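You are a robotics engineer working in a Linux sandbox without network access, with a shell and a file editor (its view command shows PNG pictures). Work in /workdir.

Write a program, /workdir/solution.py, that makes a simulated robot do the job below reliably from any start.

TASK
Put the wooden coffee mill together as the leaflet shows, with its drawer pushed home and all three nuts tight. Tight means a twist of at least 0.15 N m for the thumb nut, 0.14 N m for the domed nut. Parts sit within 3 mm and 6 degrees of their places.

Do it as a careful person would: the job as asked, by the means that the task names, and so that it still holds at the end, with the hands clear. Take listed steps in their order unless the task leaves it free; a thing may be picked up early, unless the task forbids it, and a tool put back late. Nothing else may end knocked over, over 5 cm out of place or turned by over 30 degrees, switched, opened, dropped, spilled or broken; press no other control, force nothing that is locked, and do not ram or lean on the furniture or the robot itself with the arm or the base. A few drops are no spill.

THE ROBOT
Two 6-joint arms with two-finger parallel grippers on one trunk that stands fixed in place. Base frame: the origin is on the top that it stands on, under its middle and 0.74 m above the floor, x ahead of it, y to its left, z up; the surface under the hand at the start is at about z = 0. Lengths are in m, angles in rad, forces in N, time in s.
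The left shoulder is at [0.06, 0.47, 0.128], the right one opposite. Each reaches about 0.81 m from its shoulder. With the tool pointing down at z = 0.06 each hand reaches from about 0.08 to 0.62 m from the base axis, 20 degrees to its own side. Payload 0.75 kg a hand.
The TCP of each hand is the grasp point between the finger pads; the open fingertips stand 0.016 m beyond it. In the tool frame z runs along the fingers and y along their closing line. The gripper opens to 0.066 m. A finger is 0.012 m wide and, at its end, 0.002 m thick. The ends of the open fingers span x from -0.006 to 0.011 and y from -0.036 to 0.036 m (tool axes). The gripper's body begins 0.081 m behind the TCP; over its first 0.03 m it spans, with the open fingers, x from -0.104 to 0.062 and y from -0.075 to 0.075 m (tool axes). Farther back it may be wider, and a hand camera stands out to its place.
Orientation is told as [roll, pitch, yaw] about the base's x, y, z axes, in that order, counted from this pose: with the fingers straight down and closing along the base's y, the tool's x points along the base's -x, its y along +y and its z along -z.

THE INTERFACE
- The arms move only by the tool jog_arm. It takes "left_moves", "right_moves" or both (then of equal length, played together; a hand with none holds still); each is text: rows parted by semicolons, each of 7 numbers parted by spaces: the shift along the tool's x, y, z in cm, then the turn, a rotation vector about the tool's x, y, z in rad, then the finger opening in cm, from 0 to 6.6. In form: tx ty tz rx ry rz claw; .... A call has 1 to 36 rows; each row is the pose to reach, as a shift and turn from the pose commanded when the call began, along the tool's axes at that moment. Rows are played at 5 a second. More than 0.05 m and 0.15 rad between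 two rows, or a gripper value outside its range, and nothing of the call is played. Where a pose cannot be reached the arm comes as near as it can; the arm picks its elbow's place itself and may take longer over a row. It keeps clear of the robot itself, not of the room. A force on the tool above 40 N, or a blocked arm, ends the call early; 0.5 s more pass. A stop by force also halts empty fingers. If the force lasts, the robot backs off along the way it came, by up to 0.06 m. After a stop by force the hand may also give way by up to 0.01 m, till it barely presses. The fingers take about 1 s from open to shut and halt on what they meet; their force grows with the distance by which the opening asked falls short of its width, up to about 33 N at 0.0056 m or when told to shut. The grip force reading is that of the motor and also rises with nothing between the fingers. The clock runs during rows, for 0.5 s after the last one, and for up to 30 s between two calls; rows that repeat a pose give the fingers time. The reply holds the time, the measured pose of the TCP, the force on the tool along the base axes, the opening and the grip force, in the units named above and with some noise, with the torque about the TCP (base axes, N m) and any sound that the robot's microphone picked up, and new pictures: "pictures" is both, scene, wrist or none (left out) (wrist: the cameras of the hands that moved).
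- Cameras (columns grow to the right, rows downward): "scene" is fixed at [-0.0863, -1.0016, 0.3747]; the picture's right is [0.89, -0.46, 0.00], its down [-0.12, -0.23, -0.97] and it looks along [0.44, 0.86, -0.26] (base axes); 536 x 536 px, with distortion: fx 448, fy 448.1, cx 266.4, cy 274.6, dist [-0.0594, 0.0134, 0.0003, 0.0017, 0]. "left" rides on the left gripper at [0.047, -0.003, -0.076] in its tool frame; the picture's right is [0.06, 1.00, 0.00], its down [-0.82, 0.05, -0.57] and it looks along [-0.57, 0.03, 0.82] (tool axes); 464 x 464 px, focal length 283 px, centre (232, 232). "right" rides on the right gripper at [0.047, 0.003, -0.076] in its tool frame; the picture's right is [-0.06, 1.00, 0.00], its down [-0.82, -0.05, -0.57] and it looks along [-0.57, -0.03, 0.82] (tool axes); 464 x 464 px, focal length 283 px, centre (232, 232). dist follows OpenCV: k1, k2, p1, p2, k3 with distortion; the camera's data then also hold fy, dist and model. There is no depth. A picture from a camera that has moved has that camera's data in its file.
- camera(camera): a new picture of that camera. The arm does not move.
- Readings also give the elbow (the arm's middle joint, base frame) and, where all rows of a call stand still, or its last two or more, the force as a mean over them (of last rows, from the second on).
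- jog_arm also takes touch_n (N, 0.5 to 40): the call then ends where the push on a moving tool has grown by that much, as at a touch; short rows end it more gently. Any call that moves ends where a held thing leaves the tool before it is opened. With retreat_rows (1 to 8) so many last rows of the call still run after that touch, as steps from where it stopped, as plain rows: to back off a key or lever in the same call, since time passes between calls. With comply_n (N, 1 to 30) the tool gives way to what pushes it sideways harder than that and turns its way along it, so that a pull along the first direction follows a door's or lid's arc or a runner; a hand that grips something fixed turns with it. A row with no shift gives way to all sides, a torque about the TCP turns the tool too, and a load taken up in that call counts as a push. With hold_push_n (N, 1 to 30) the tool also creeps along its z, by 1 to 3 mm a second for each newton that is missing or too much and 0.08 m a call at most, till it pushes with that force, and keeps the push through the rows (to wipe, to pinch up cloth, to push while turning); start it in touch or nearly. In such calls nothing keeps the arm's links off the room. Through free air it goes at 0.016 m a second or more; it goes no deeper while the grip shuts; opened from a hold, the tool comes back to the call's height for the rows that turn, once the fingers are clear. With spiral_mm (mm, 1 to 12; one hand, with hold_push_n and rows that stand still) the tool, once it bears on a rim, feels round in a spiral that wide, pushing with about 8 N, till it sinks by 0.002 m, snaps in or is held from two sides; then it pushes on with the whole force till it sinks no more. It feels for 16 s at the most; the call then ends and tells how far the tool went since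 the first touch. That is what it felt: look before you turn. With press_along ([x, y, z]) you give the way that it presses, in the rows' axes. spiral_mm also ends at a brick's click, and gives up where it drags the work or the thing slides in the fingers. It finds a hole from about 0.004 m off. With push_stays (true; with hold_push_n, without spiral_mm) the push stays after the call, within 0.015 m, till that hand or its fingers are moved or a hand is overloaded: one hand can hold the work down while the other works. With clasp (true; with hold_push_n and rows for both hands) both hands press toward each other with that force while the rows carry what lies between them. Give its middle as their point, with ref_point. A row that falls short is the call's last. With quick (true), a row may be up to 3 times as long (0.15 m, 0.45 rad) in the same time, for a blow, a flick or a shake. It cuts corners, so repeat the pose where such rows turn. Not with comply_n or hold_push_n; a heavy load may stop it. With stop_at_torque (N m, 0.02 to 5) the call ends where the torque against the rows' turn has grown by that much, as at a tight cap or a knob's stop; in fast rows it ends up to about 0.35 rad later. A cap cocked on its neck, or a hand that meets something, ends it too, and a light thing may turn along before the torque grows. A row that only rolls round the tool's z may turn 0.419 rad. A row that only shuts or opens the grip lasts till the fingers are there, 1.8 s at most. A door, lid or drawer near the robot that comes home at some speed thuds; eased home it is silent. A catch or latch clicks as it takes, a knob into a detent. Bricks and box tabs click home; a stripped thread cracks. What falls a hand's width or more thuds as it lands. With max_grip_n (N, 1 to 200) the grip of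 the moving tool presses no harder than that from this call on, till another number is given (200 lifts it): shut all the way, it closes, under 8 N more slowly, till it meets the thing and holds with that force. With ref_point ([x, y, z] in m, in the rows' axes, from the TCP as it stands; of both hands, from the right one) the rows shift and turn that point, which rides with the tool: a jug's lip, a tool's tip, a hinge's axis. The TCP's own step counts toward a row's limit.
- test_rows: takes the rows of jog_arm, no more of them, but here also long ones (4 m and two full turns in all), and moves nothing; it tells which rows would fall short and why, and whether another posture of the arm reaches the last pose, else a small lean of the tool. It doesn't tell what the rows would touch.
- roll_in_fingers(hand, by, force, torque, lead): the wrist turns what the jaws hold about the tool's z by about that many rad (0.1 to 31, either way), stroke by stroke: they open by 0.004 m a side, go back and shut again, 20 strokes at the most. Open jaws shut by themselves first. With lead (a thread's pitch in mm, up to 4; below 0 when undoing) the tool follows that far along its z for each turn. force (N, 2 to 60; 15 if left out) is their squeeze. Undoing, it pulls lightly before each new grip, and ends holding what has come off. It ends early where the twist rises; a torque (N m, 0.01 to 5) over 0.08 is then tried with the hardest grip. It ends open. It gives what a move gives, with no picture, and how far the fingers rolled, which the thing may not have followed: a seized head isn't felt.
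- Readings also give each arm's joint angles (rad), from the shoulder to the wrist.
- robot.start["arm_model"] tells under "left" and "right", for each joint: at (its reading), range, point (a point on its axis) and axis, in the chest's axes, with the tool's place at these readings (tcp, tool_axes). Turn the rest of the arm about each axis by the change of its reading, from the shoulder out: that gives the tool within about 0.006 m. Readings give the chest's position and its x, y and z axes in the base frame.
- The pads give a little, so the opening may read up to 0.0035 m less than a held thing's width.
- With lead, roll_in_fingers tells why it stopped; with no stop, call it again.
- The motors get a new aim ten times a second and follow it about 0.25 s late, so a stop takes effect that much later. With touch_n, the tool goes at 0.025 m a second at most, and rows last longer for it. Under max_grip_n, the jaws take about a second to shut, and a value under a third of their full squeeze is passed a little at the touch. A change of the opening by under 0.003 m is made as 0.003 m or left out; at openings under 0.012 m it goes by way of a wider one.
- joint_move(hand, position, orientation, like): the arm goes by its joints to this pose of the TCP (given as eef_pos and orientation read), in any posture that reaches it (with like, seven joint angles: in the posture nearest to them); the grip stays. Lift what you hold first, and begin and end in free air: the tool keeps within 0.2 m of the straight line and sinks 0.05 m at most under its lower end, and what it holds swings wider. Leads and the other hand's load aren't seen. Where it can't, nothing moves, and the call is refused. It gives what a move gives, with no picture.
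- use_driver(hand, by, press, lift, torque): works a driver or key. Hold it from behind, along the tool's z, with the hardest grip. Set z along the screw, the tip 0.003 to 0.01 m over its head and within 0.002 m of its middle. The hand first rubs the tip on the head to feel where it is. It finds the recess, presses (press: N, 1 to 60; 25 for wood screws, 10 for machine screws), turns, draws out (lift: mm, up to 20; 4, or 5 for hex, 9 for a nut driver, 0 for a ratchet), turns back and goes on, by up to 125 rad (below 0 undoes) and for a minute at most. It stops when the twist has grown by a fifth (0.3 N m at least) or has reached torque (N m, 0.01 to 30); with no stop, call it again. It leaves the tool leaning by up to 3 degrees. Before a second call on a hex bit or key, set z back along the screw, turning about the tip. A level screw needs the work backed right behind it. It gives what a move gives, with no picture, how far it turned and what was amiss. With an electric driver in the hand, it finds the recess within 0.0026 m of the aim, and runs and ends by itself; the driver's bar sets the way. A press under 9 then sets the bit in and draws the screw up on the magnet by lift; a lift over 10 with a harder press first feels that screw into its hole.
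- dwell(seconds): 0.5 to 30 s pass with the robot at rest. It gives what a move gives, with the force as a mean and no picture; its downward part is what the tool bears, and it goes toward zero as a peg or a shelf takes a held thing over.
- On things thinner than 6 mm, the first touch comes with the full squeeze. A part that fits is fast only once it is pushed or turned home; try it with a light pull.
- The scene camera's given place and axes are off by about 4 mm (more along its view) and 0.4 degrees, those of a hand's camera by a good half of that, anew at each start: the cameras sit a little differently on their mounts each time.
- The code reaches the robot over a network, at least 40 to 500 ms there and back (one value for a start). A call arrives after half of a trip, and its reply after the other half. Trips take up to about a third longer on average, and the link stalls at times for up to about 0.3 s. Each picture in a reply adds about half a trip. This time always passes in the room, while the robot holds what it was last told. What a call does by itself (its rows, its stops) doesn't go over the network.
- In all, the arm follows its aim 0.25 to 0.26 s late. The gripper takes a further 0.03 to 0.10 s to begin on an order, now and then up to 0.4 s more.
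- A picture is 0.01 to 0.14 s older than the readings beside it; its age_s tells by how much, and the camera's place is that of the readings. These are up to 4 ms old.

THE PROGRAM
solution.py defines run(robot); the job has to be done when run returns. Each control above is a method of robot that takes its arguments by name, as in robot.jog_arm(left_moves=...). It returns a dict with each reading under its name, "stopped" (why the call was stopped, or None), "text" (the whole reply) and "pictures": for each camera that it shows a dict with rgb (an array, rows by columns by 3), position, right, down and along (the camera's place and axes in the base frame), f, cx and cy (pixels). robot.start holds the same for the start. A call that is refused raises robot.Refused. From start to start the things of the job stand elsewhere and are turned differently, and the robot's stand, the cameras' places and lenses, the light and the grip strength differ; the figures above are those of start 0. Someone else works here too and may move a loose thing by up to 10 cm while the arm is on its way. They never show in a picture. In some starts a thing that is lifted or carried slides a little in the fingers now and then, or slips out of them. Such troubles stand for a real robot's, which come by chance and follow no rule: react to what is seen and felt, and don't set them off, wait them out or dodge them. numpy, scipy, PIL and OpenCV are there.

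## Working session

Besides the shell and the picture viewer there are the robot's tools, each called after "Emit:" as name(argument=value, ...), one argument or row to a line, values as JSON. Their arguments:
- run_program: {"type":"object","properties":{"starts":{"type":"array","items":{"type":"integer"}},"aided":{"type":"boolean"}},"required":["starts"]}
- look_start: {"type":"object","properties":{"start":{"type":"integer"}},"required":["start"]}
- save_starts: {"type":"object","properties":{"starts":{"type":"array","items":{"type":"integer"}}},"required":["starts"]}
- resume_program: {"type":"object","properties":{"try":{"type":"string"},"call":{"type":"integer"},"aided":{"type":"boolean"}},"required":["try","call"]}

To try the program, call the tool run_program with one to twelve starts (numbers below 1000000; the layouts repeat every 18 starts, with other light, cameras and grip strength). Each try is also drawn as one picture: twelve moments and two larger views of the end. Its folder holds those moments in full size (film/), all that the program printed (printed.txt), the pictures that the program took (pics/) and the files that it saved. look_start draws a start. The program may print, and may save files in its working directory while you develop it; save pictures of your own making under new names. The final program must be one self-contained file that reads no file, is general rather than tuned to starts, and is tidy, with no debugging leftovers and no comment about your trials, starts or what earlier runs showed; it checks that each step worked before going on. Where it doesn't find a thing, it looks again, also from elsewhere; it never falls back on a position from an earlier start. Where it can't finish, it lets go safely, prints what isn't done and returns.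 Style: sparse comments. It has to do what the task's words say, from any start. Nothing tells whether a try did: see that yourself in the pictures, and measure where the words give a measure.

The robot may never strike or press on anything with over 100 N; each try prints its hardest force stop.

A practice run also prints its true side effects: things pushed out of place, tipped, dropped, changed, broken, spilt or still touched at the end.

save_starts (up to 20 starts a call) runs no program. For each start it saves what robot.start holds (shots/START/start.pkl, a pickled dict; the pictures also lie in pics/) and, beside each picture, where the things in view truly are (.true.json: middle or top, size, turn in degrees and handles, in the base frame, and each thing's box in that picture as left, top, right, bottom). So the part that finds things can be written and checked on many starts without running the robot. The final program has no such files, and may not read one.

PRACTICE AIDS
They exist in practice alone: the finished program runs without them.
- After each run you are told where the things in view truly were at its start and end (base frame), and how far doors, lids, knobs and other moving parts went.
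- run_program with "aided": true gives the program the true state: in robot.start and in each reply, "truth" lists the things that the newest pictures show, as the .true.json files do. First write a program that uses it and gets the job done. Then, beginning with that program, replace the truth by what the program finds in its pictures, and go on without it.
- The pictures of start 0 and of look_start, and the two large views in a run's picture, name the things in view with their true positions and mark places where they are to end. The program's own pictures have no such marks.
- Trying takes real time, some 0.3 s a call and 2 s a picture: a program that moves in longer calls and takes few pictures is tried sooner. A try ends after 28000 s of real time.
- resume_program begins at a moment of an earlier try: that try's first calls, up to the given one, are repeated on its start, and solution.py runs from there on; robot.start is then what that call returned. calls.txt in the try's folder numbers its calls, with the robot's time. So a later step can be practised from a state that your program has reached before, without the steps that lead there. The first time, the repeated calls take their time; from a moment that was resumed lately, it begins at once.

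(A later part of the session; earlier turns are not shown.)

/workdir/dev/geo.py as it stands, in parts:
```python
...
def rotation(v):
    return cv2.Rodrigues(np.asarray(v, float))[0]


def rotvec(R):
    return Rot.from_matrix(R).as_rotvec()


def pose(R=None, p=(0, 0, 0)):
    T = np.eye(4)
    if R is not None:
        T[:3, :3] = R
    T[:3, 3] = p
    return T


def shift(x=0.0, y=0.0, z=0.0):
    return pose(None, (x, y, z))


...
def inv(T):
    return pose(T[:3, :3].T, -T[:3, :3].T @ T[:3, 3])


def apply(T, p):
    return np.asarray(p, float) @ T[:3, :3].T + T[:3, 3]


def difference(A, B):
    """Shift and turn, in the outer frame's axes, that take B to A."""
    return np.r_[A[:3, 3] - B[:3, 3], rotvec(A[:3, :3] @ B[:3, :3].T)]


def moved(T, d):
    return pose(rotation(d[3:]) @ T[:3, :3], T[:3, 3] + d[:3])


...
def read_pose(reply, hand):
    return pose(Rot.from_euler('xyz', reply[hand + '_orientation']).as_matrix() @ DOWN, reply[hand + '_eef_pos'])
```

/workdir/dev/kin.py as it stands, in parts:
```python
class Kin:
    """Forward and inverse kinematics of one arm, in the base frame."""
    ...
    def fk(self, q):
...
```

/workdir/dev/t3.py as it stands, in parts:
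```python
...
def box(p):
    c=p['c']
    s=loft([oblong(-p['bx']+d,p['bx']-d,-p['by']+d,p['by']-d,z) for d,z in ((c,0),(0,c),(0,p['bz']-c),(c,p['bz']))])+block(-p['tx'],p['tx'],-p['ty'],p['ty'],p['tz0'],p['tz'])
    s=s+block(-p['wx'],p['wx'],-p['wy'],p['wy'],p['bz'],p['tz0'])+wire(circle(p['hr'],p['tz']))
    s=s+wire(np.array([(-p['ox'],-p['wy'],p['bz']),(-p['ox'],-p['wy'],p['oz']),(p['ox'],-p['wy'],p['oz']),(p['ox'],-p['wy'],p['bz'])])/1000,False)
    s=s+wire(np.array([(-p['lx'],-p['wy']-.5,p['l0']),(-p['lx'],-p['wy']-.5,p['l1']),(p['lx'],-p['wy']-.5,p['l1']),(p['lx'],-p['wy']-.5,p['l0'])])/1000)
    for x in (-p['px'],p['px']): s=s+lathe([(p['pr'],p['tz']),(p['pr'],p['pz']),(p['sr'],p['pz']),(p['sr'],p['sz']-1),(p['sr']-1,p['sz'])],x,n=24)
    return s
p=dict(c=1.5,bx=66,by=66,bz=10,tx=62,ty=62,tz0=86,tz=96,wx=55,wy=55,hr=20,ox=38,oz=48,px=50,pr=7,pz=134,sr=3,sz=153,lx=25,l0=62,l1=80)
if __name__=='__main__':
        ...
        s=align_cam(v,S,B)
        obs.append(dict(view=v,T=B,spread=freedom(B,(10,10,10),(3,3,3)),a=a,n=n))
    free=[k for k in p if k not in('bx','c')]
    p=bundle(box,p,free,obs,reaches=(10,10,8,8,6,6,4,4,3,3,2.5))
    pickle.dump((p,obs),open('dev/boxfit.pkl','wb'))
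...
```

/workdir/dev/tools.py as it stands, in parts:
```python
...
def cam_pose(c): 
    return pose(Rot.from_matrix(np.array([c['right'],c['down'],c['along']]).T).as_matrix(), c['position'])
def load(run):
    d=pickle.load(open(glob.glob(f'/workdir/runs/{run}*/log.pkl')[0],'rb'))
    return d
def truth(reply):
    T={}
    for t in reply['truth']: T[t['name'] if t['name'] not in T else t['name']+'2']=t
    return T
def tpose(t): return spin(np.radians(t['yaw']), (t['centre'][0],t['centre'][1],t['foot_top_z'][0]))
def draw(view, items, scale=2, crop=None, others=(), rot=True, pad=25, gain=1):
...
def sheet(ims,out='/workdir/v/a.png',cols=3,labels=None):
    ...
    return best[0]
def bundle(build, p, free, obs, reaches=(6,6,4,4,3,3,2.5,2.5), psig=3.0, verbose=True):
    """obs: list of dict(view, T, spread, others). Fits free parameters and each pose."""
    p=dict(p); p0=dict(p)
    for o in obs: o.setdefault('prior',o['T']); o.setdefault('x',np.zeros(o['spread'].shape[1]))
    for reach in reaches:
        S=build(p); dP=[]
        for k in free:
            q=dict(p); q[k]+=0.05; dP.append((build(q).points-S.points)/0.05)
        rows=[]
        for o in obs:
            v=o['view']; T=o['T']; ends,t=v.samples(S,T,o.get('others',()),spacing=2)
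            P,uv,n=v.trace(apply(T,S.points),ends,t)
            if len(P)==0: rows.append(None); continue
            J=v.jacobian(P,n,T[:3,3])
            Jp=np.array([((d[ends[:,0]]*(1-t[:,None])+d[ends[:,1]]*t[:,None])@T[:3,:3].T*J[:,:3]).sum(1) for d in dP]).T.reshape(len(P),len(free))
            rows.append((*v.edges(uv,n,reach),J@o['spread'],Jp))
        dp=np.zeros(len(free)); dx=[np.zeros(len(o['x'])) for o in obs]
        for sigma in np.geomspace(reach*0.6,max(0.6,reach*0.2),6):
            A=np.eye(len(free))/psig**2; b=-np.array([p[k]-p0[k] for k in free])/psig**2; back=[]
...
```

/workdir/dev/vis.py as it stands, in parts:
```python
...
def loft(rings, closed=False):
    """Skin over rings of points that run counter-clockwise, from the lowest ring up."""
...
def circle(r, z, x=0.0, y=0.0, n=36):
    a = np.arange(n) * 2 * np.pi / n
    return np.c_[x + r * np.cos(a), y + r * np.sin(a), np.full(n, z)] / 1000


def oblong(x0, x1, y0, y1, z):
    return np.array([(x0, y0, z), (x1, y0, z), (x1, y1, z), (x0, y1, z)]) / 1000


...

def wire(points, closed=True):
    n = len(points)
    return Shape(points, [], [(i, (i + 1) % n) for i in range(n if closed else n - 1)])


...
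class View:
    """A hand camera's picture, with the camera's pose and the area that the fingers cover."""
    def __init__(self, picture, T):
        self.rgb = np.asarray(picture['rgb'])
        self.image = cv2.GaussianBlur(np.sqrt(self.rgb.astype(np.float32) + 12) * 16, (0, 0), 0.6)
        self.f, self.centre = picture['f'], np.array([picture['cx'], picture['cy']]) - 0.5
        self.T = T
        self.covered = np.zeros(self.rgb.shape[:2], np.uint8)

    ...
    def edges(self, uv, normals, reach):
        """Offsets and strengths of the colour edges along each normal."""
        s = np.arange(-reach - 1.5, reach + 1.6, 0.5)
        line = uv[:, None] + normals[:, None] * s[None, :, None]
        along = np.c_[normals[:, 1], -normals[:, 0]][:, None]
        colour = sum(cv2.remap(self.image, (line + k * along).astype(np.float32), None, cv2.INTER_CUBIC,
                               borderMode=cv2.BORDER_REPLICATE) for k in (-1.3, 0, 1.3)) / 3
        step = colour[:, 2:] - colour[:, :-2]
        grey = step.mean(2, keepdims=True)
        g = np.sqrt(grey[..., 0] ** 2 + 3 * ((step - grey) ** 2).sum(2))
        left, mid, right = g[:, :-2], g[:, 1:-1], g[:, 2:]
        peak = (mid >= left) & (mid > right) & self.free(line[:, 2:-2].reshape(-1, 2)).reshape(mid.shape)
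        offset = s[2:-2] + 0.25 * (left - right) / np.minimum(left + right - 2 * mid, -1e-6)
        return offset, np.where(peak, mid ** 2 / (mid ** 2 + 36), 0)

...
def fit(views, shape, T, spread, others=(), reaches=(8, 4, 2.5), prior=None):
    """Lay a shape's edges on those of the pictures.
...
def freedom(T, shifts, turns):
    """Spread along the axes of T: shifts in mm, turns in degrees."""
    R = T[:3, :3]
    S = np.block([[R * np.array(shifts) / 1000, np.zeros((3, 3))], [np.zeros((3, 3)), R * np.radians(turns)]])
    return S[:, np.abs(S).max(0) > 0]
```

View /workdir/v/a.png

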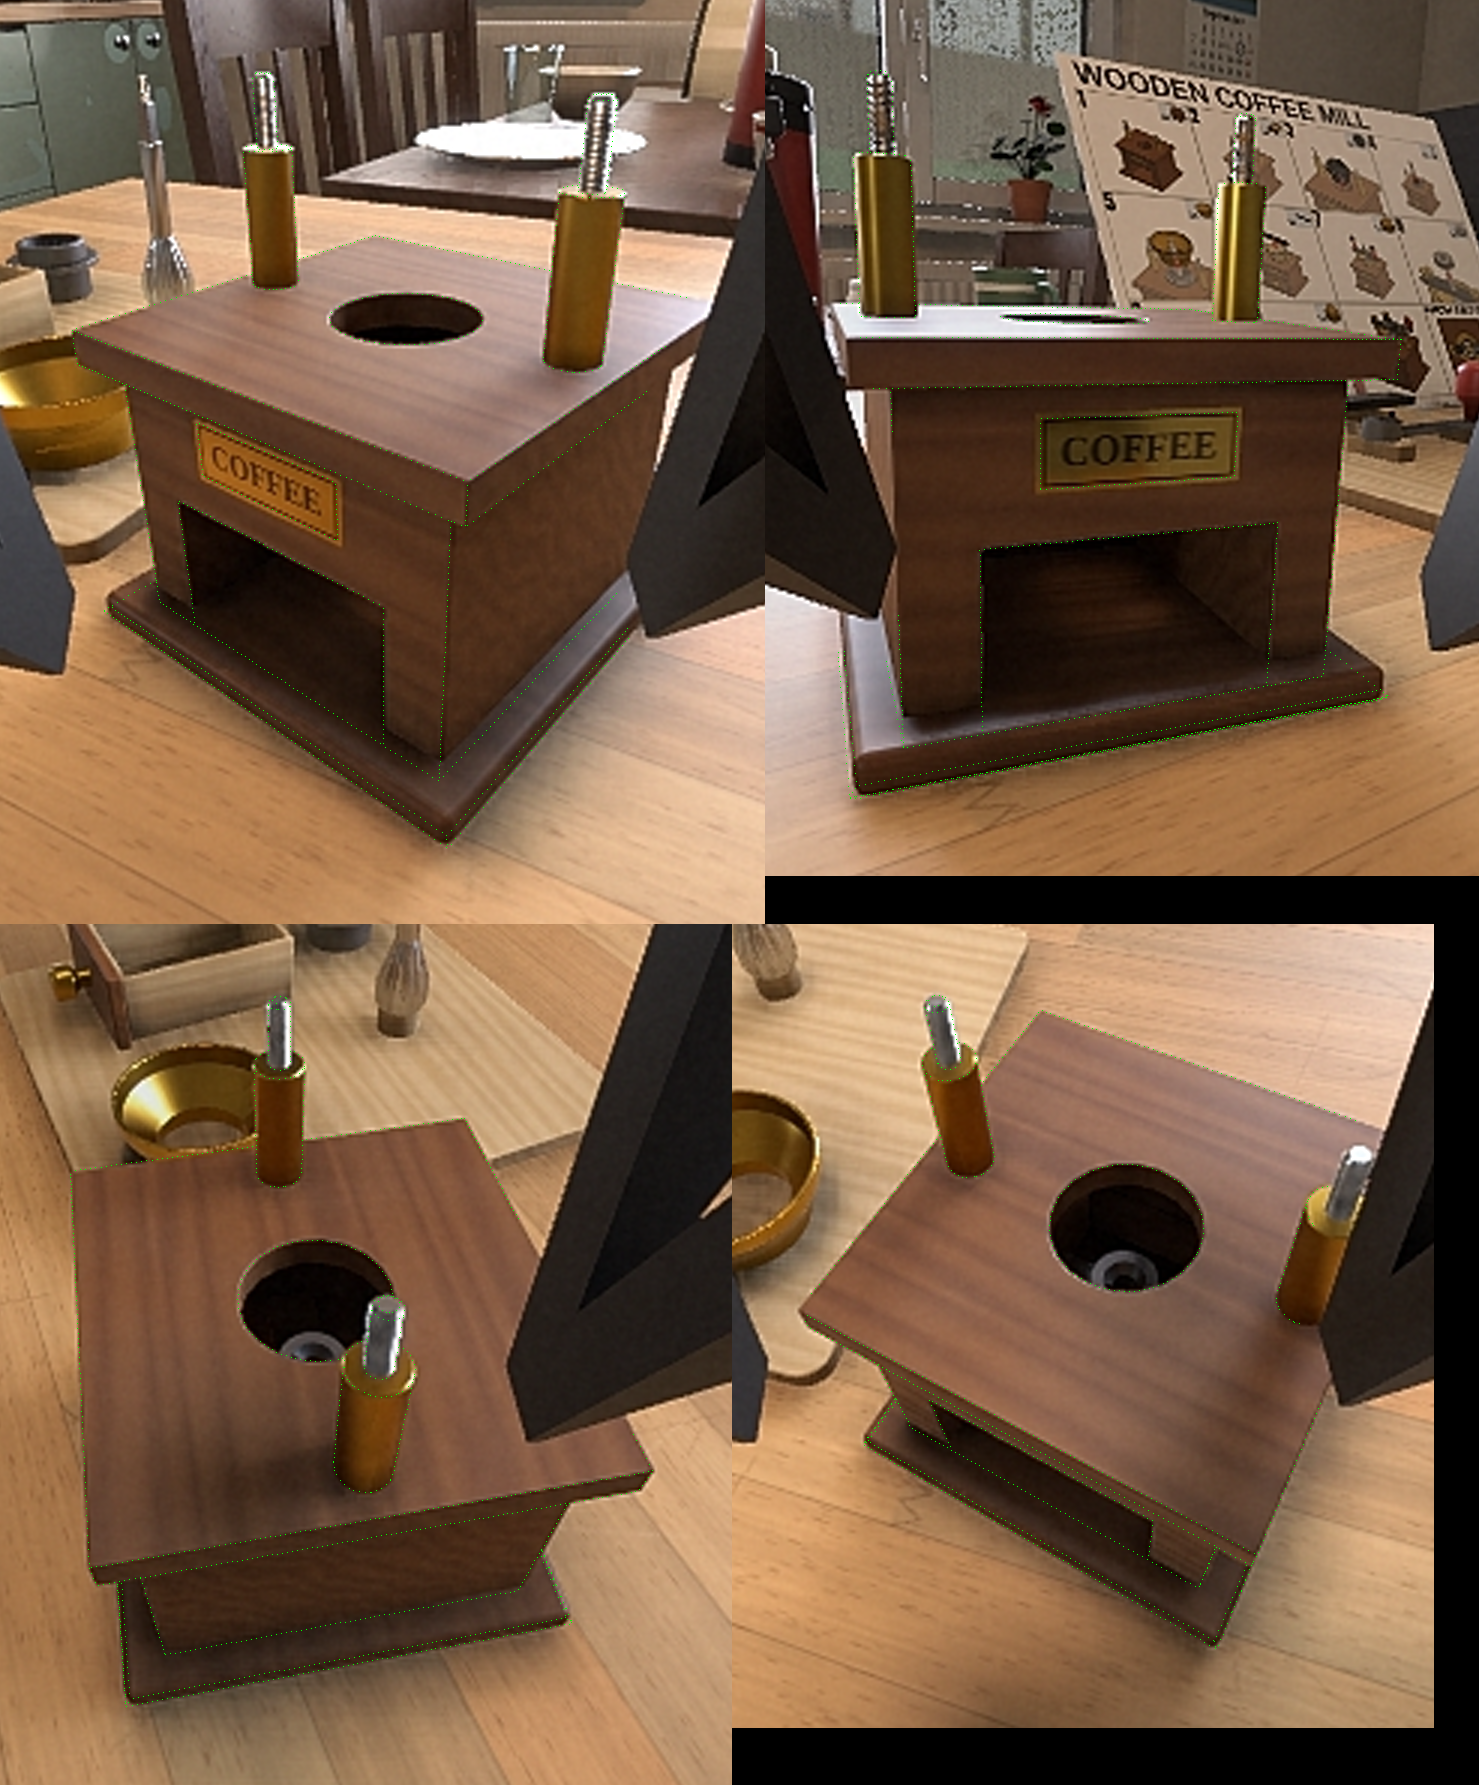

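```bash
cd /workdir; python3 - <<'EOF'
s=open('dev/vis.py').read()
s=s.replace("cv2.GaussianBlur(np.sqrt(self.rgb.astype(np.float32) + 12) * 16, (0, 0), 0.6)","cv2.GaussianBlur(self.rgb.astype(np.float32), (0, 0), 0.6)")
s=s.replace("        return offset, np.where(peak, mid ** 2 / (mid ** 2 + 36), 0)","        floor = 8 + 0.25 * colour[:, 2:-2].mean(2)\n        return offset, np.where(peak, mid ** 2 / (mid ** 2 + floor), 0)")
s=s.replace('''def wire(points''','''def slab(x0, x1, y0, y1, z0, z1, edge, corner=None):
    """A block with rounded edges and corners."""
    corner = edge + 0.1 if corner is None else corner
    a = (np.arange(16) % 4 / 3 + np.arange(16) // 4) * np.pi / 2
    centres = np.repeat([(x1 - corner, y1 - corner), (x0 + corner, y1 - corner),
                         (x0 + corner, y0 + corner), (x1 - corner, y0 + corner)], 4, 0)
    b = np.radians([0, 30, 60, 90])
    levels = [(edge * (1 - np.sin(t)), z0 + edge * (1 - np.cos(t))) for t in b]
    levels += [(edge * (1 - np.cos(t)), z1 - edge * (1 - np.sin(t))) for t in b]
    return loft([np.c_[centres + (corner - inset) * np.c_[np.cos(a), np.sin(a)], np.full(16, z)] / 1000
                 for inset, z in levels])


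def wire(points''')
open('dev/vis.py','w').write(s)
s=open('dev/t3.py').read()
s=s.replace("s=loft([oblong(-p['bx']+d,p['bx']-d,-p['by']+d,p['by']-d,z) for d,z in ((c,0),(0,c),(0,p['bz']-c),(c,p['bz']))])","s=slab(-p['bx'],p['bx'],-p['by'],p['by'],p['b0'],p['bz'],c)")
s=s.replace("p=dict(c=1.5,bx=66,by=66,bz=10,tx=62,ty=62,tz0=86,tz=96,wx=55,wy=55,hr=20,ox=38,oz=48,px=50,pr=7,pz=134,sr=3,sz=153,lx=25,l0=62,l1=80)","p=dict(c=2.5,b0=0,bx=66,by=67,bz=10,tx=63,ty=63,tz0=85,tz=95,wx=54,wy=55,hr=20.6,ox=37,oz=48,px=50,pr=7,pz=134,sr=3,sz=153,lx=25,l0=60,l1=78)")
s=s.replace("not in('bx','c')","not in('px','pz')").replace("reaches=(10,10,8,8,6,6,4,4,3,3,2.5))","reaches=(3,3,2.5,2.5,2.5),psig=1)")
s=s.replace("        obs.append(dict(view=v,T=B,","        F=fit([v],S,B,freedom(B,(10,10,10),(3,3,3)),reaches=(10,8,6,4,2.5))\n        obs.append(dict(view=v,T=F.T,")
open('dev/t3.py','w').write(s)
EOF
export OMP_NUM_THREADS=1; python3 dev/t3.py; cat > dev/t4.py <<'EOF'
exec(open('/workdir/dev/tools.py').read())
p,obs=pickle.load(open('dev/boxfit.pkl','rb'))
st,L=load('004'); B=tpose(truth(st)['mill box'])
for o in obs:
    n=o['n']; a=o['a']; C0=cam_pose(a['pictures'][n]); C=B@inv(o['T'])@o['view'].T
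    M=read_pose(a,n); Tt=C@inv(C0)@M; d=difference(Tt,M); e=inv(M)@Tt
    print(n[0],np.array(a[n+'_joint angles'])[Kin.USED].round(2),(d[:3]*1000).round(1),np.degrees(d[3:]).round(2),'tool',(e[:3,3]*1000).round(1),np.degrees(rotvec(e[:3,:3])).round(2))
EOF
python3 dev/t4.py
```

```text
c=2.75(0.23), b0=0.05(0.15), bx=65.65(0.07), by=67.55(0.07), bz=10.51(0.12), tx=62.88(0.03), ty=62.74(0.03), tz0=85.28(0.07), tz=95.10(0.06), wx=54.66(0.05), wy=54.75(0.05), hr=20.70(0.03), ox=37.16(0.07), oz=48.38(0.10), pr=6.88(0.02), sr=2.92(0.02), sz=152.98(0.07), lx=25.13(0.09), l0=59.87(0.10), l1=78.27(0.10) | scores [0.82 0.77 0.77 0.68 0.73 0.8  0.78 0.78 0.77 0.83 0.81 0.82 0.83 0.81 0.77 0.77 0.74 0.71 0.85 0.76 0.79 0.78 0.84 0.81 0.83 0.82 0.8 ]
r [ 1.21  0.5   0.96 -0.    1.99  0.02] [-7.4  7.5 -1. ] [3.84 2.81 3.9 ] tool [-4.3  9.7 -0.4] [-2.68 -2.58 -4.9 ]
r [ 1.22  0.03  1.64 -0.01  1.41  0.02] [-8.7  8.4  2.7] [3.14 1.18 3.44] tool [-4.9 11.1 -2.5] [-2.47 -2.53 -3.25]
r [ 1.1   0.03  1.62  0.04  1.41 -0.51] [-7.3  8.5  3.5] [3.54 0.72 3.46] tool [-8.9  7.  -2.8] [-0.91 -3.57 -3.38]
r [ 0.99  0.15  1.45  0.08  1.49 -1.12] [-5.7  8.4  3.5] [3.92 0.49 3.55] tool [-10.4   0.6  -2.6] [ 1.25 -3.65 -3.65]
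r [ 1.03  0.35  1.13 -0.02  1.65 -1.57] [-6.8  8.1  2.1] [3.69 0.94 4.05] tool [-9.9 -3.4 -2.3] [ 2.74 -2.72 -4.  ]
r [ 1.21  0.35  1.24 -0.01  1.73  0.01] [-7.9  8.3  0.7] [3.55 2.27 3.62] tool [-4.7 10.3 -1.7] [-2.73 -2.53 -4.12]
r [ 1.3   0.2   1.42 -0.    1.56  0.6 ] [-8.8  7.2  2.3] [3.32 2.1  3.66] tool [ 2.1 11.1 -2.5] [-3.79 -0.62 -3.75]
r [ 1.35  0.25  1.31 -0.    1.58  1.04] [-8.8  7.   2.1] [3.15 2.13 3.76] tool [ 6.2  9.3 -2.2] [-3.65  1.08 -3.75]
r [1.28 0.36 1.18 0.09 1.63 1.28] [-7.7  6.5  3.1] [3.92 2.04 3.65] tool [ 8.   6.6 -2.4] [-3.57  2.01 -4.  ]
r [ 1.58  0.15  1.59 -0.29  1.35  1.33] [-10.4   4.9  -0.5] [1.21 2.57 3.84] tool [ 8.2  7.8 -2.2] [-2.95  1.97 -3.2 ]
r [ 1.68  0.03  1.97 -0.54  1.04  1.43] [-10.6   2.6  -1. ] [-0.12  2.31  3.38] tool [ 7.5  7.3 -3.1] [-2.49  1.98 -2.57]
r [ 1.77  0.    2.22 -0.9   0.87  1.76] [-10.   -0.9  -3. ] [-1.75  1.98  2.67] tool [ 8.6  4.9 -3.4] [-1.49  2.54 -2.33]
r [ 1.49 -0.29  2.48 -0.79  0.45  1.12] [-9.4  2.8  2.7] [0.19 0.63 2.47] tool [ 0.3  9.4 -3.9] [-2.06  0.13 -1.51]
r [ 1.24 -0.34  2.23 -0.04  0.78  0.06] [-6.4  6.6  6.1] [ 2.34 -0.36  2.5 ] tool [-6.3  8.3 -3.8] [-1.59 -2.34 -1.97]
l [ 1.27  0.19  1.42 -0.02  1.46  0.08] [-7.  -9.2 -0.4] [-1.2  -5.04  1.47] tool [-5.9 -9.9  0.7] [-4.34 -2.94 -1.2 ]
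l [ 1.17  0.21  1.39  0.02  1.47 -0.43] [-5.2 -7.2 -0.9] [-0.77 -5.19  1.55] tool [-7.3 -5.   1.5] [-5.32 -0.61 -1.15]
l [ 1.07  0.35  1.19  0.06  1.57 -1.03] [-3.1 -6.7 -1.5] [-0.27 -5.18  1.96] tool [-7.2  0.7  2. ] [-4.74  2.38 -1.6 ]
l [ 1.09  0.61  0.72 -0.02  1.82 -1.52] [-2.9 -8.6 -0.8] [-0.57 -5.26  2.43] tool [-6.9  5.8  0.6] [-3.15  4.18 -2.55]
l [ 1.25  0.6   0.86 -0.01  1.87  0.05] [ -7.6 -10.   -2.7] [-0.8  -5.81  1.96] tool [ -7.  -10.7   1.2] [-4.65 -2.79 -2.96]
l [ 1.34  0.42  1.12 -0.01  1.64  0.64] [ -8.5 -11.3  -2.2] [-1.17 -5.33  1.71] tool [ -0.9 -14.2   1.7] [-2.49 -4.76 -1.96]
l [ 1.38  0.49  0.97 -0.01  1.7   1.07] [ -9.4 -13.2  -2.4] [-1.22 -5.07  2.15] tool [  5.  -15.5   2.2] [-0.34 -5.17 -2.23]
l [1.32 0.65 0.73 0.09 1.8  1.33] [ -9.1 -13.8  -3.4] [-0.7  -5.01  2.63] tool [  8.7 -13.9   4. ] [ 0.92 -4.97 -2.63]
l [ 1.58  0.37  1.32 -0.29  1.42  1.31] [-12.4 -14.9   0.5] [-2.74 -4.26  0.31] tool [  6.9 -17.8  -3.4] [ 1.17 -4.85 -0.9 ]
l [ 1.66  0.22  1.74 -0.53  1.07  1.38] [-17.2 -14.8   2. ] [-3.08 -2.83 -1.5 ] tool [  5.8 -21.1  -6.3] [ 1.83 -4.02  0.55]
l [ 1.73  0.19  2.   -0.88  0.87  1.69] [-24.  -14.4   1. ] [-2.69 -1.09 -2.98] tool [  8.1 -25.2  -9.1] [ 3.11 -2.5   1.2 ]
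l [ 1.51 -0.08  2.29 -0.82  0.46  1.16] [-24.6 -10.3   0.8] [-2.02 -1.1  -2.81] tool [  2.6 -26.2  -4.1] [ 1.84 -2.37  2.04]
l [ 1.3  -0.13  2.06 -0.1   0.76  0.15] [-11.8  -9.    1.8] [-1.79 -3.67 -0.17] tool [ -4.7 -14.2  -0.1] [-2.45 -2.99  1.32]
```

```bash
cd /workdir; cat > dev/t5.py <<'EOF'
exec(open('/workdir/dev/tools.py').read())
from scipy.optimize import least_squares
p,obs=pickle.load(open('dev/boxfit.pkl','rb'))
st,L=load('004'); B=tpose(truth(st)['mill box'])
def gravity(K,q):
    # gravity torque of a nominal arm about each joint
    T,axes,pts=np.eye(4),[],[]
    for a,pp,d in zip(K.axes,K.points,q-K.q0):
        axes.append(T[:3,:3]@a); pts.append(apply(T,pp)); R=rotation(a*d); T=T@pose(R,pp-R@pp)
    T=T@K.tool
    masses=[(1,0.8,(pts[1]*0.3+pts[2]*0.7)),(2,0.35,(pts[2]+pts[3])/2),(3,0.4,(pts[3]+pts[4])/2),(4,0.12,(pts[4]+pts[5])/2),(5,0.6,apply(T,(-0.01,0,-0.1)))]
    return np.array([sum(m*np.cross(c-pts[j],(0,0,-9.81))@axes[j] for k,m,c in masses if k>=j) for j in range(6)])
for n in ('right','left'):
    K=Kin(st['arm_model'][n],np.array(st['chest position']))
    O=[o for o in obs if o['n']==n]; D=[]
    for o in O:
        a=o['a']; C0=cam_pose(a['pictures'][n]); C=B@inv(o['T'])@o['view'].T; q=np.array(a[n+'_joint angles'])[Kin.USED]
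        D.append((q,C0,C,gravity(K,q),K.fk(q)[0]))
    for name,use in (('offs+box',[0,1]),('+cam',[0,1,2]),('+grav',[0,1,2,3]),('+gain',[0,1,2,4]),('+grav+gain',[0,1,2,3,4]),('+grav+base',[0,1,2,3,5])):
        sig=np.array([[.05]*6,[.001,.001,.0003,1e-4,1e-4,.008],[.002]*3+[.004]*3,[.001,.01,.01,.03,.03,.03],[.02]*6,[.003]*3+[.02]*3])*np.array([k in use for k in range(6)])[:,None]
        def res(x,show=False):
            X=x.reshape(6,6)*sig; r=[]
            for q,C0,C,g,T0 in D:
                T=K.fk(q+X[0]+X[3]*g+X[4]*(q-K.q0))[0]
                P=pose(rotation(X[5,3:]),X[5,:3])@T@inv(T0)@C0@pose(rotation(X[2,3:]),X[2,:3])
                Bm=moved(B,X[1])
                top=shift(0,0,0.1)
                d=difference(P@inv(C)@B@top,Bm@top)
                r.append(np.r_[d[:3]/0.0004,d[3:]/0.003])
            if show: return np.array(r)*np.r_[[.4]*3,[.17]*3]
            return np.r_[np.ravel(r),x]
        s=least_squares(res,np.zeros(36)); X=s.x.reshape(6,6)*sig
        print(n,name,'rms',np.sqrt((res(s.x,True)**2).mean(0)).round(2),'cost',round(s.cost))
        if name in('+grav','+grav+gain'): print(np.degrees(X[0]).round(2),X[1]*1000,X[2]*1000,'\n',X[3],X[4]); 
        if name=='+grav': print(res(s.x,True).round(2))
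EOF
python3 dev/t5.py
```

```text
right offs+box rms [0.28 0.35 0.45 0.2  0.11 0.09] cost 39
right +cam rms [0.2  0.14 0.32 0.13 0.07 0.1 ] cost 25
right +grav rms [0.16 0.19 0.22 0.14 0.08 0.08] cost 20
[-0.04 -0.7   0.81  2.84 -2.3  -4.67] [ 1.328   2.1759 -0.0761 -0.001   0.0024 13.5922] [-0.6374  0.4137  0.5567  1.8885 -0.5166 -0.8037] 
 [ 0.      0.0007 -0.0029 -0.0041  0.0027  0.0008] [0. 0. 0. 0. 0. 0.]
[[ 0.2  -0.1   0.42 -0.1   0.13  0.08]
 [ 0.12 -0.22  0.06  0.04  0.13  0.12]
 [-0.11  0.06 -0.22 -0.03  0.03  0.01]
 [-0.43  0.3  -0.13 -0.09 -0.13 -0.04]
 [ 0.11  0.13  0.05 -0.11 -0.07  0.04]
 [ 0.01 -0.23 -0.05  0.    0.11  0.14]
 [ 0.23  0.23 -0.29 -0.11 -0.01  0.04]
 [ 0.01  0.05  0.11 -0.05  0.02  0.1 ]
 [-0.06  0.25  0.   -0.24 -0.07  0.03]
 [ 0.09  0.14  0.41 -0.04  0.04 -0.04]
 [ 0.09  0.13 -0.05  0.08 -0.03 -0.14]
 [-0.08  0.09 -0.4   0.24  0.04 -0.12]
 [-0.01 -0.32 -0.06  0.33 -0.08 -0.04]
 [ 0.03 -0.17 -0.    0.14 -0.04 -0.07]]
right +gain rms [0.16 0.2  0.19 0.14 0.09 0.08] cost 19
right +grav+gain rms [0.15 0.15 0.19 0.1  0.08 0.07] cost 14
[-0.06  0.16  1.56  2.87 -2.82 -4.54] [ 0.7739  0.9764 -0.0828  0.0028  0.0025 11.1284] [-0.2108  1.0137 -0.5432  2.0522 -0.8363 -1.1591] 
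 [ 0.     -0.0034 -0.0036  0.0009 -0.0051  0.0001] [ 0.0003  0.0133 -0.0105  0.0041 -0.0092 -0.0003]
right +grav+base rms [0.15 0.17 0.2  0.09 0.08 0.07] cost 12
left offs+box rms [1.69 0.84 0.81 0.34 0.43 0.22] cost 263
left +cam rms [0.25 0.26 0.37 0.14 0.2  0.05] cost 37
left +grav rms [0.18 0.2  0.32 0.08 0.14 0.06] cost 26
[ 2.5  -0.25  1.98 -4.31 -2.89  2.9 ] [  0.3724   1.1425   0.0346  -0.0059   0.0295 -23.3049] [-1.7519 -2.2348 -2.5185 -3.798   6.6041  4.8244] 
 [ 0.      0.0006 -0.0068  0.0134  0.0094 -0.0005] [0. 0. 0. 0. 0. 0.]
[[ 0.43  0.14 -0.08 -0.02 -0.03 -0.07]
 [ 0.22  0.05 -0.12 -0.05  0.06  0.  ]
 [-0.16  0.31 -0.37 -0.1   0.1  -0.01]
 [-0.2  -0.1  -0.07 -0.15  0.29  0.07]
 [ 0.13  0.17 -0.32 -0.02  0.   -0.08]
 [ 0.14  0.    0.19  0.02  0.1  -0.04]
 [ 0.08  0.19  0.4   0.06  0.15 -0.08]
 [-0.11  0.23 -0.16  0.19  0.18  0.01]
 [-0.13 -0.28  0.78  0.    0.19 -0.04]
 [-0.19 -0.3   0.33 -0.04  0.14  0.08]
 [-0.02 -0.04 -0.4  -0.05  0.08  0.06]
 [-0.13 -0.32 -0.04 -0.07  0.14 -0.04]
 [ 0.01  0.15 -0.08  0.    0.09 -0.06]]
left +gain rms [0.17 0.24 0.35 0.07 0.13 0.09] cost 26
left +grav+gain rms [0.2  0.17 0.29 0.06 0.11 0.08] cost 22
[ 2.6  -0.66  1.49 -4.37 -2.66  2.94] [  0.7373   0.0403   0.0093  -0.0059   0.0207 -22.8775] [-1.7091 -2.3309 -2.0324 -3.1923  6.01    4.3071] 
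 [ 0.      0.0027 -0.0063  0.0176  0.004  -0.0003] [-0.0008 -0.0062  0.006   0.0023  0.0011 -0.    ]
left +grav+base rms [0.13 0.13 0.21 0.03 0.04 0.05] cost 11
```

```bash
cd /workdir; cat > dev/t6.py <<'EOF'
exec(open('/workdir/dev/tools.py').read())
st,L=load('004')
ims=[]
for n,tag,cmd,a in [l for l in L if l[1]=='fingers'][:4]:
    c=a['pictures'][n]; X=inv(read_pose(a,n))@cam_pose(c); print(n,a[n+'_grip_width'],X[:3,3],rotvec(X[:3,:3]))
    im=(255*(c['rgb']/255.)**0.55).astype(np.uint8); im=cv2.resize(im[130:],None,fx=2,fy=2,interpolation=cv2.INTER_CUBIC)
    for u in range(0,464,50):
        cv2.line(im,(2*u,0),(2*u,8),(255,0,0)); cv2.putText(im,str(u),(2*u,20),0,0.4,(255,0,0))
        for v in range(150,464,50): cv2.circle(im,(2*u,2*(v-130)),1,(255,0,0)); cv2.putText(im,str(v),(0,2*(v-130)),0,0.4,(255,0,0))
    ims.append(im)
sheet(ims,cols=2)
EOF
python3 dev/t6.py
```

```text
right 0.0659 [ 0.0474  0.0027 -0.0746] [-0.4671 -0.4949  1.5748]
right 0.04 [ 0.0475  0.0026 -0.0745] [-0.468  -0.4956  1.576 ]
right 0.0219 [ 0.0476  0.0027 -0.0744] [-0.4678 -0.4978  1.5755]
right 0.0 [ 0.0475  0.003  -0.0744] [-0.4668 -0.4967  1.5755]
```

View /workdir/v/a.png

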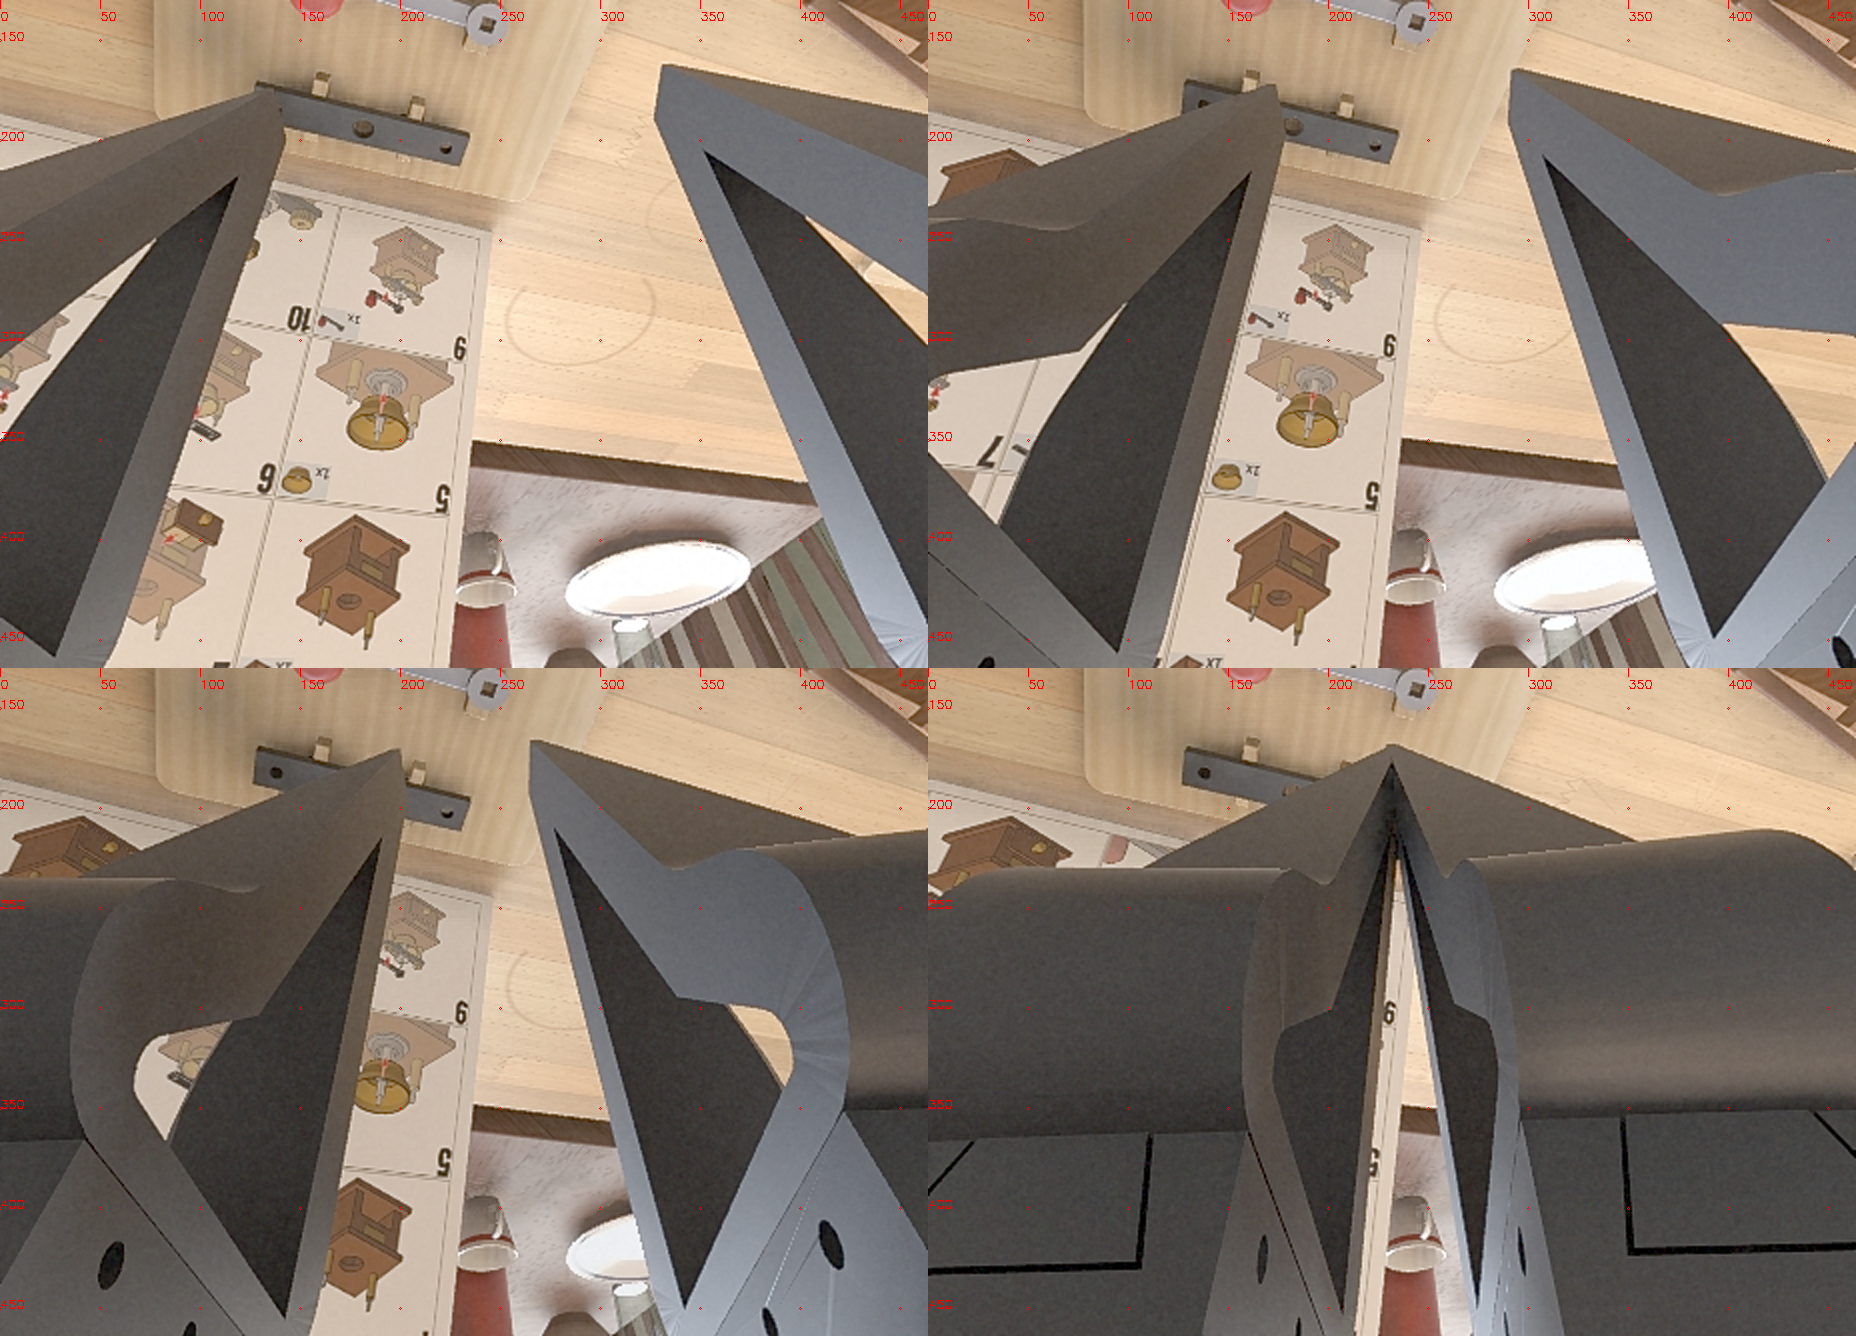

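```bash
cd /workdir; cat > dev/t7.py <<'EOF'
exec(open('/workdir/dev/tools.py').read())
def finger_wires(p,w):
    s=None
    for sg in (1,-1):
        def P(*names): return np.array([(p[n+'x'],sg*(w*500+p[n+'y']),p[n+'z']) for n in names])/1000
        t=wire(P('A','B','F'),False)+wire(P('G','H'),False)+wire(P('D','C','E'),False)
        s=t if s is None else s+t
    return s
p=dict(Ax=9.8,Ay=.4,Az=17,Bx=0,By=.4,Bz=17,Fx=-13,Fy=5.5,Fz=-45,Gx=10,Gy=1.5,Gz=17,Hx=20,Hy=17,Hz=-25,Cx=4,Cy=2,Cz=-1.6,Dx=-9.5,Dy=5.3,Dz=-48,Ex=9,Ey=3,Ez=-17)
obs=[]
def add(a,n):
    c=a['pictures'][n]; v=View(c,inv(read_pose(a,n))@cam_pose(c)); w=a[n+'_grip_width']
    S=finger_wires(p,w); T=np.eye(4)
    best=None
    for dx in (-4,-2,0,2,4):
      for dy in (-3,0,3):
        F=fit([v],S,shift(dx/1000,dy/1000,0),freedom(T,(2.5,2.5,2.5),(.25,.25,.25)),prior=T,reaches=(8,5,3))
        if best is None or F.score>best.score: best=F
    obs.append(dict(view=v,T=best.T,prior=T,x=np.linalg.lstsq(freedom(T,(2.5,2.5,2.5),(.25,.25,.25)),difference(best.T,T),rcond=None)[0],spread=freedom(T,(2.5,2.5,2.5),(.25,.25,.25)),w=w,n=n))
st,L=load('004')
for n,tag,cmd,a in [l for l in L if l[1]=='fingers']:
    if a[n+'_grip_width']>0.01: add(a,n)
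for s in range(18):
    a=pickle.load(open(f'shots/{s}/start.pkl','rb'))
    for n in ('left','right'): add(a,n)
# bundle with per-observation width
src=open('dev/tools.py').read()
src=src[src.index('def bundle'):].replace('''        S=build(p); dP=[]
        for k in free:
            q=dict(p); q[k]+=0.05; dP.append((build(q).points-S.points)/0.05)
        rows=[]
        for o in obs:
''','''        rows=[]
        for o in obs:
            S=build(p,o['w']); dP=[]
            for k in free:
                q=dict(p); q[k]+=0.05; dP.append((build(q,o['w']).points-S.points)/0.05)
''')
exec(src)
free=[k for k in p if k not in ('Fz','Hz','Dz','Ez','Gz')]
p=bundle(finger_wires,p,free,obs,reaches=(8,8,6,6,4,4,3,3),psig=3)
for o in obs[:6]: print(o['n'],o['w'],difference(o['T'],np.eye(4))*1000)
X=np.array([difference(o['T'],np.eye(4))*1000 for o in obs[6:]]); print(X.mean(0),X.std(0))
sheet([draw(o['view'],[(finger_wires(p,o['w']),o['T'])],2,(0,140,464,464),rot=False,gain=2) for o in [obs[i] for i in (1,5,6,9)]],cols=2)
EOF
export OMP_NUM_THREADS=1; time python3 dev/t7.py
```

```text
Ax=9.70(3.00), Ay=-0.33(0.18), Az=14.79(0.64), Bx=-0.87(0.40), By=-0.23(0.11), Bz=15.20(0.51), Fx=-22.72(0.49), Fy=5.80(0.15), Gx=8.00(0.41), Gy=2.77(0.67), Hx=16.70(0.41), Hy=20.13(0.68), Cx=2.60(0.41), Cy=1.69(0.13), Cz=-2.14(0.48), Dx=-13.87(0.49), Dy=6.20(0.18), Ex=4.93(0.40), Ey=3.88(0.22) | scores [0.95 0.94 0.91 0.95 0.96 0.94 0.82 0.9  0.94 0.95 0.5  0.95 0.96 0.95 0.95 0.88 0.95 0.94 0.94 0.45 0.93 0.95 0.9  0.92 0.96 0.92 0.88 0.56 0.91 0.91 0.91 0.89 0.82 0.85 0.94 0.94 0.84 0.86 0.89
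 0.82 0.87 0.93]
right 0.0659 [ 1.5552  0.636   0.6429 -1.8547 -1.4159 -3.9128]
right 0.04 [ 1.6647  0.5866  0.3211 -1.8668 -3.3713 -1.6952]
right 0.0219 [ 2.0635  0.5487 -1.0276 -0.0633 -5.4289 -0.9254]
left 0.0659 [-2.9791  2.1913  1.9598  8.5826  2.2121  0.224 ]
left 0.04 [-2.902   1.7685  1.8095  7.1888  0.0691 -0.0553]
left 0.0219 [-2.2974  1.7233  0.3089  7.5015 -1.8788 -1.2712]
[-0.4194  0.2636 -0.093   0.1366  0.3237  0.1528] [1.7305 1.4783 2.4734 3.1567 2.1937 3.3913]
real	0m22.219s
user	0m21.213s
sys	0m0.971s
```

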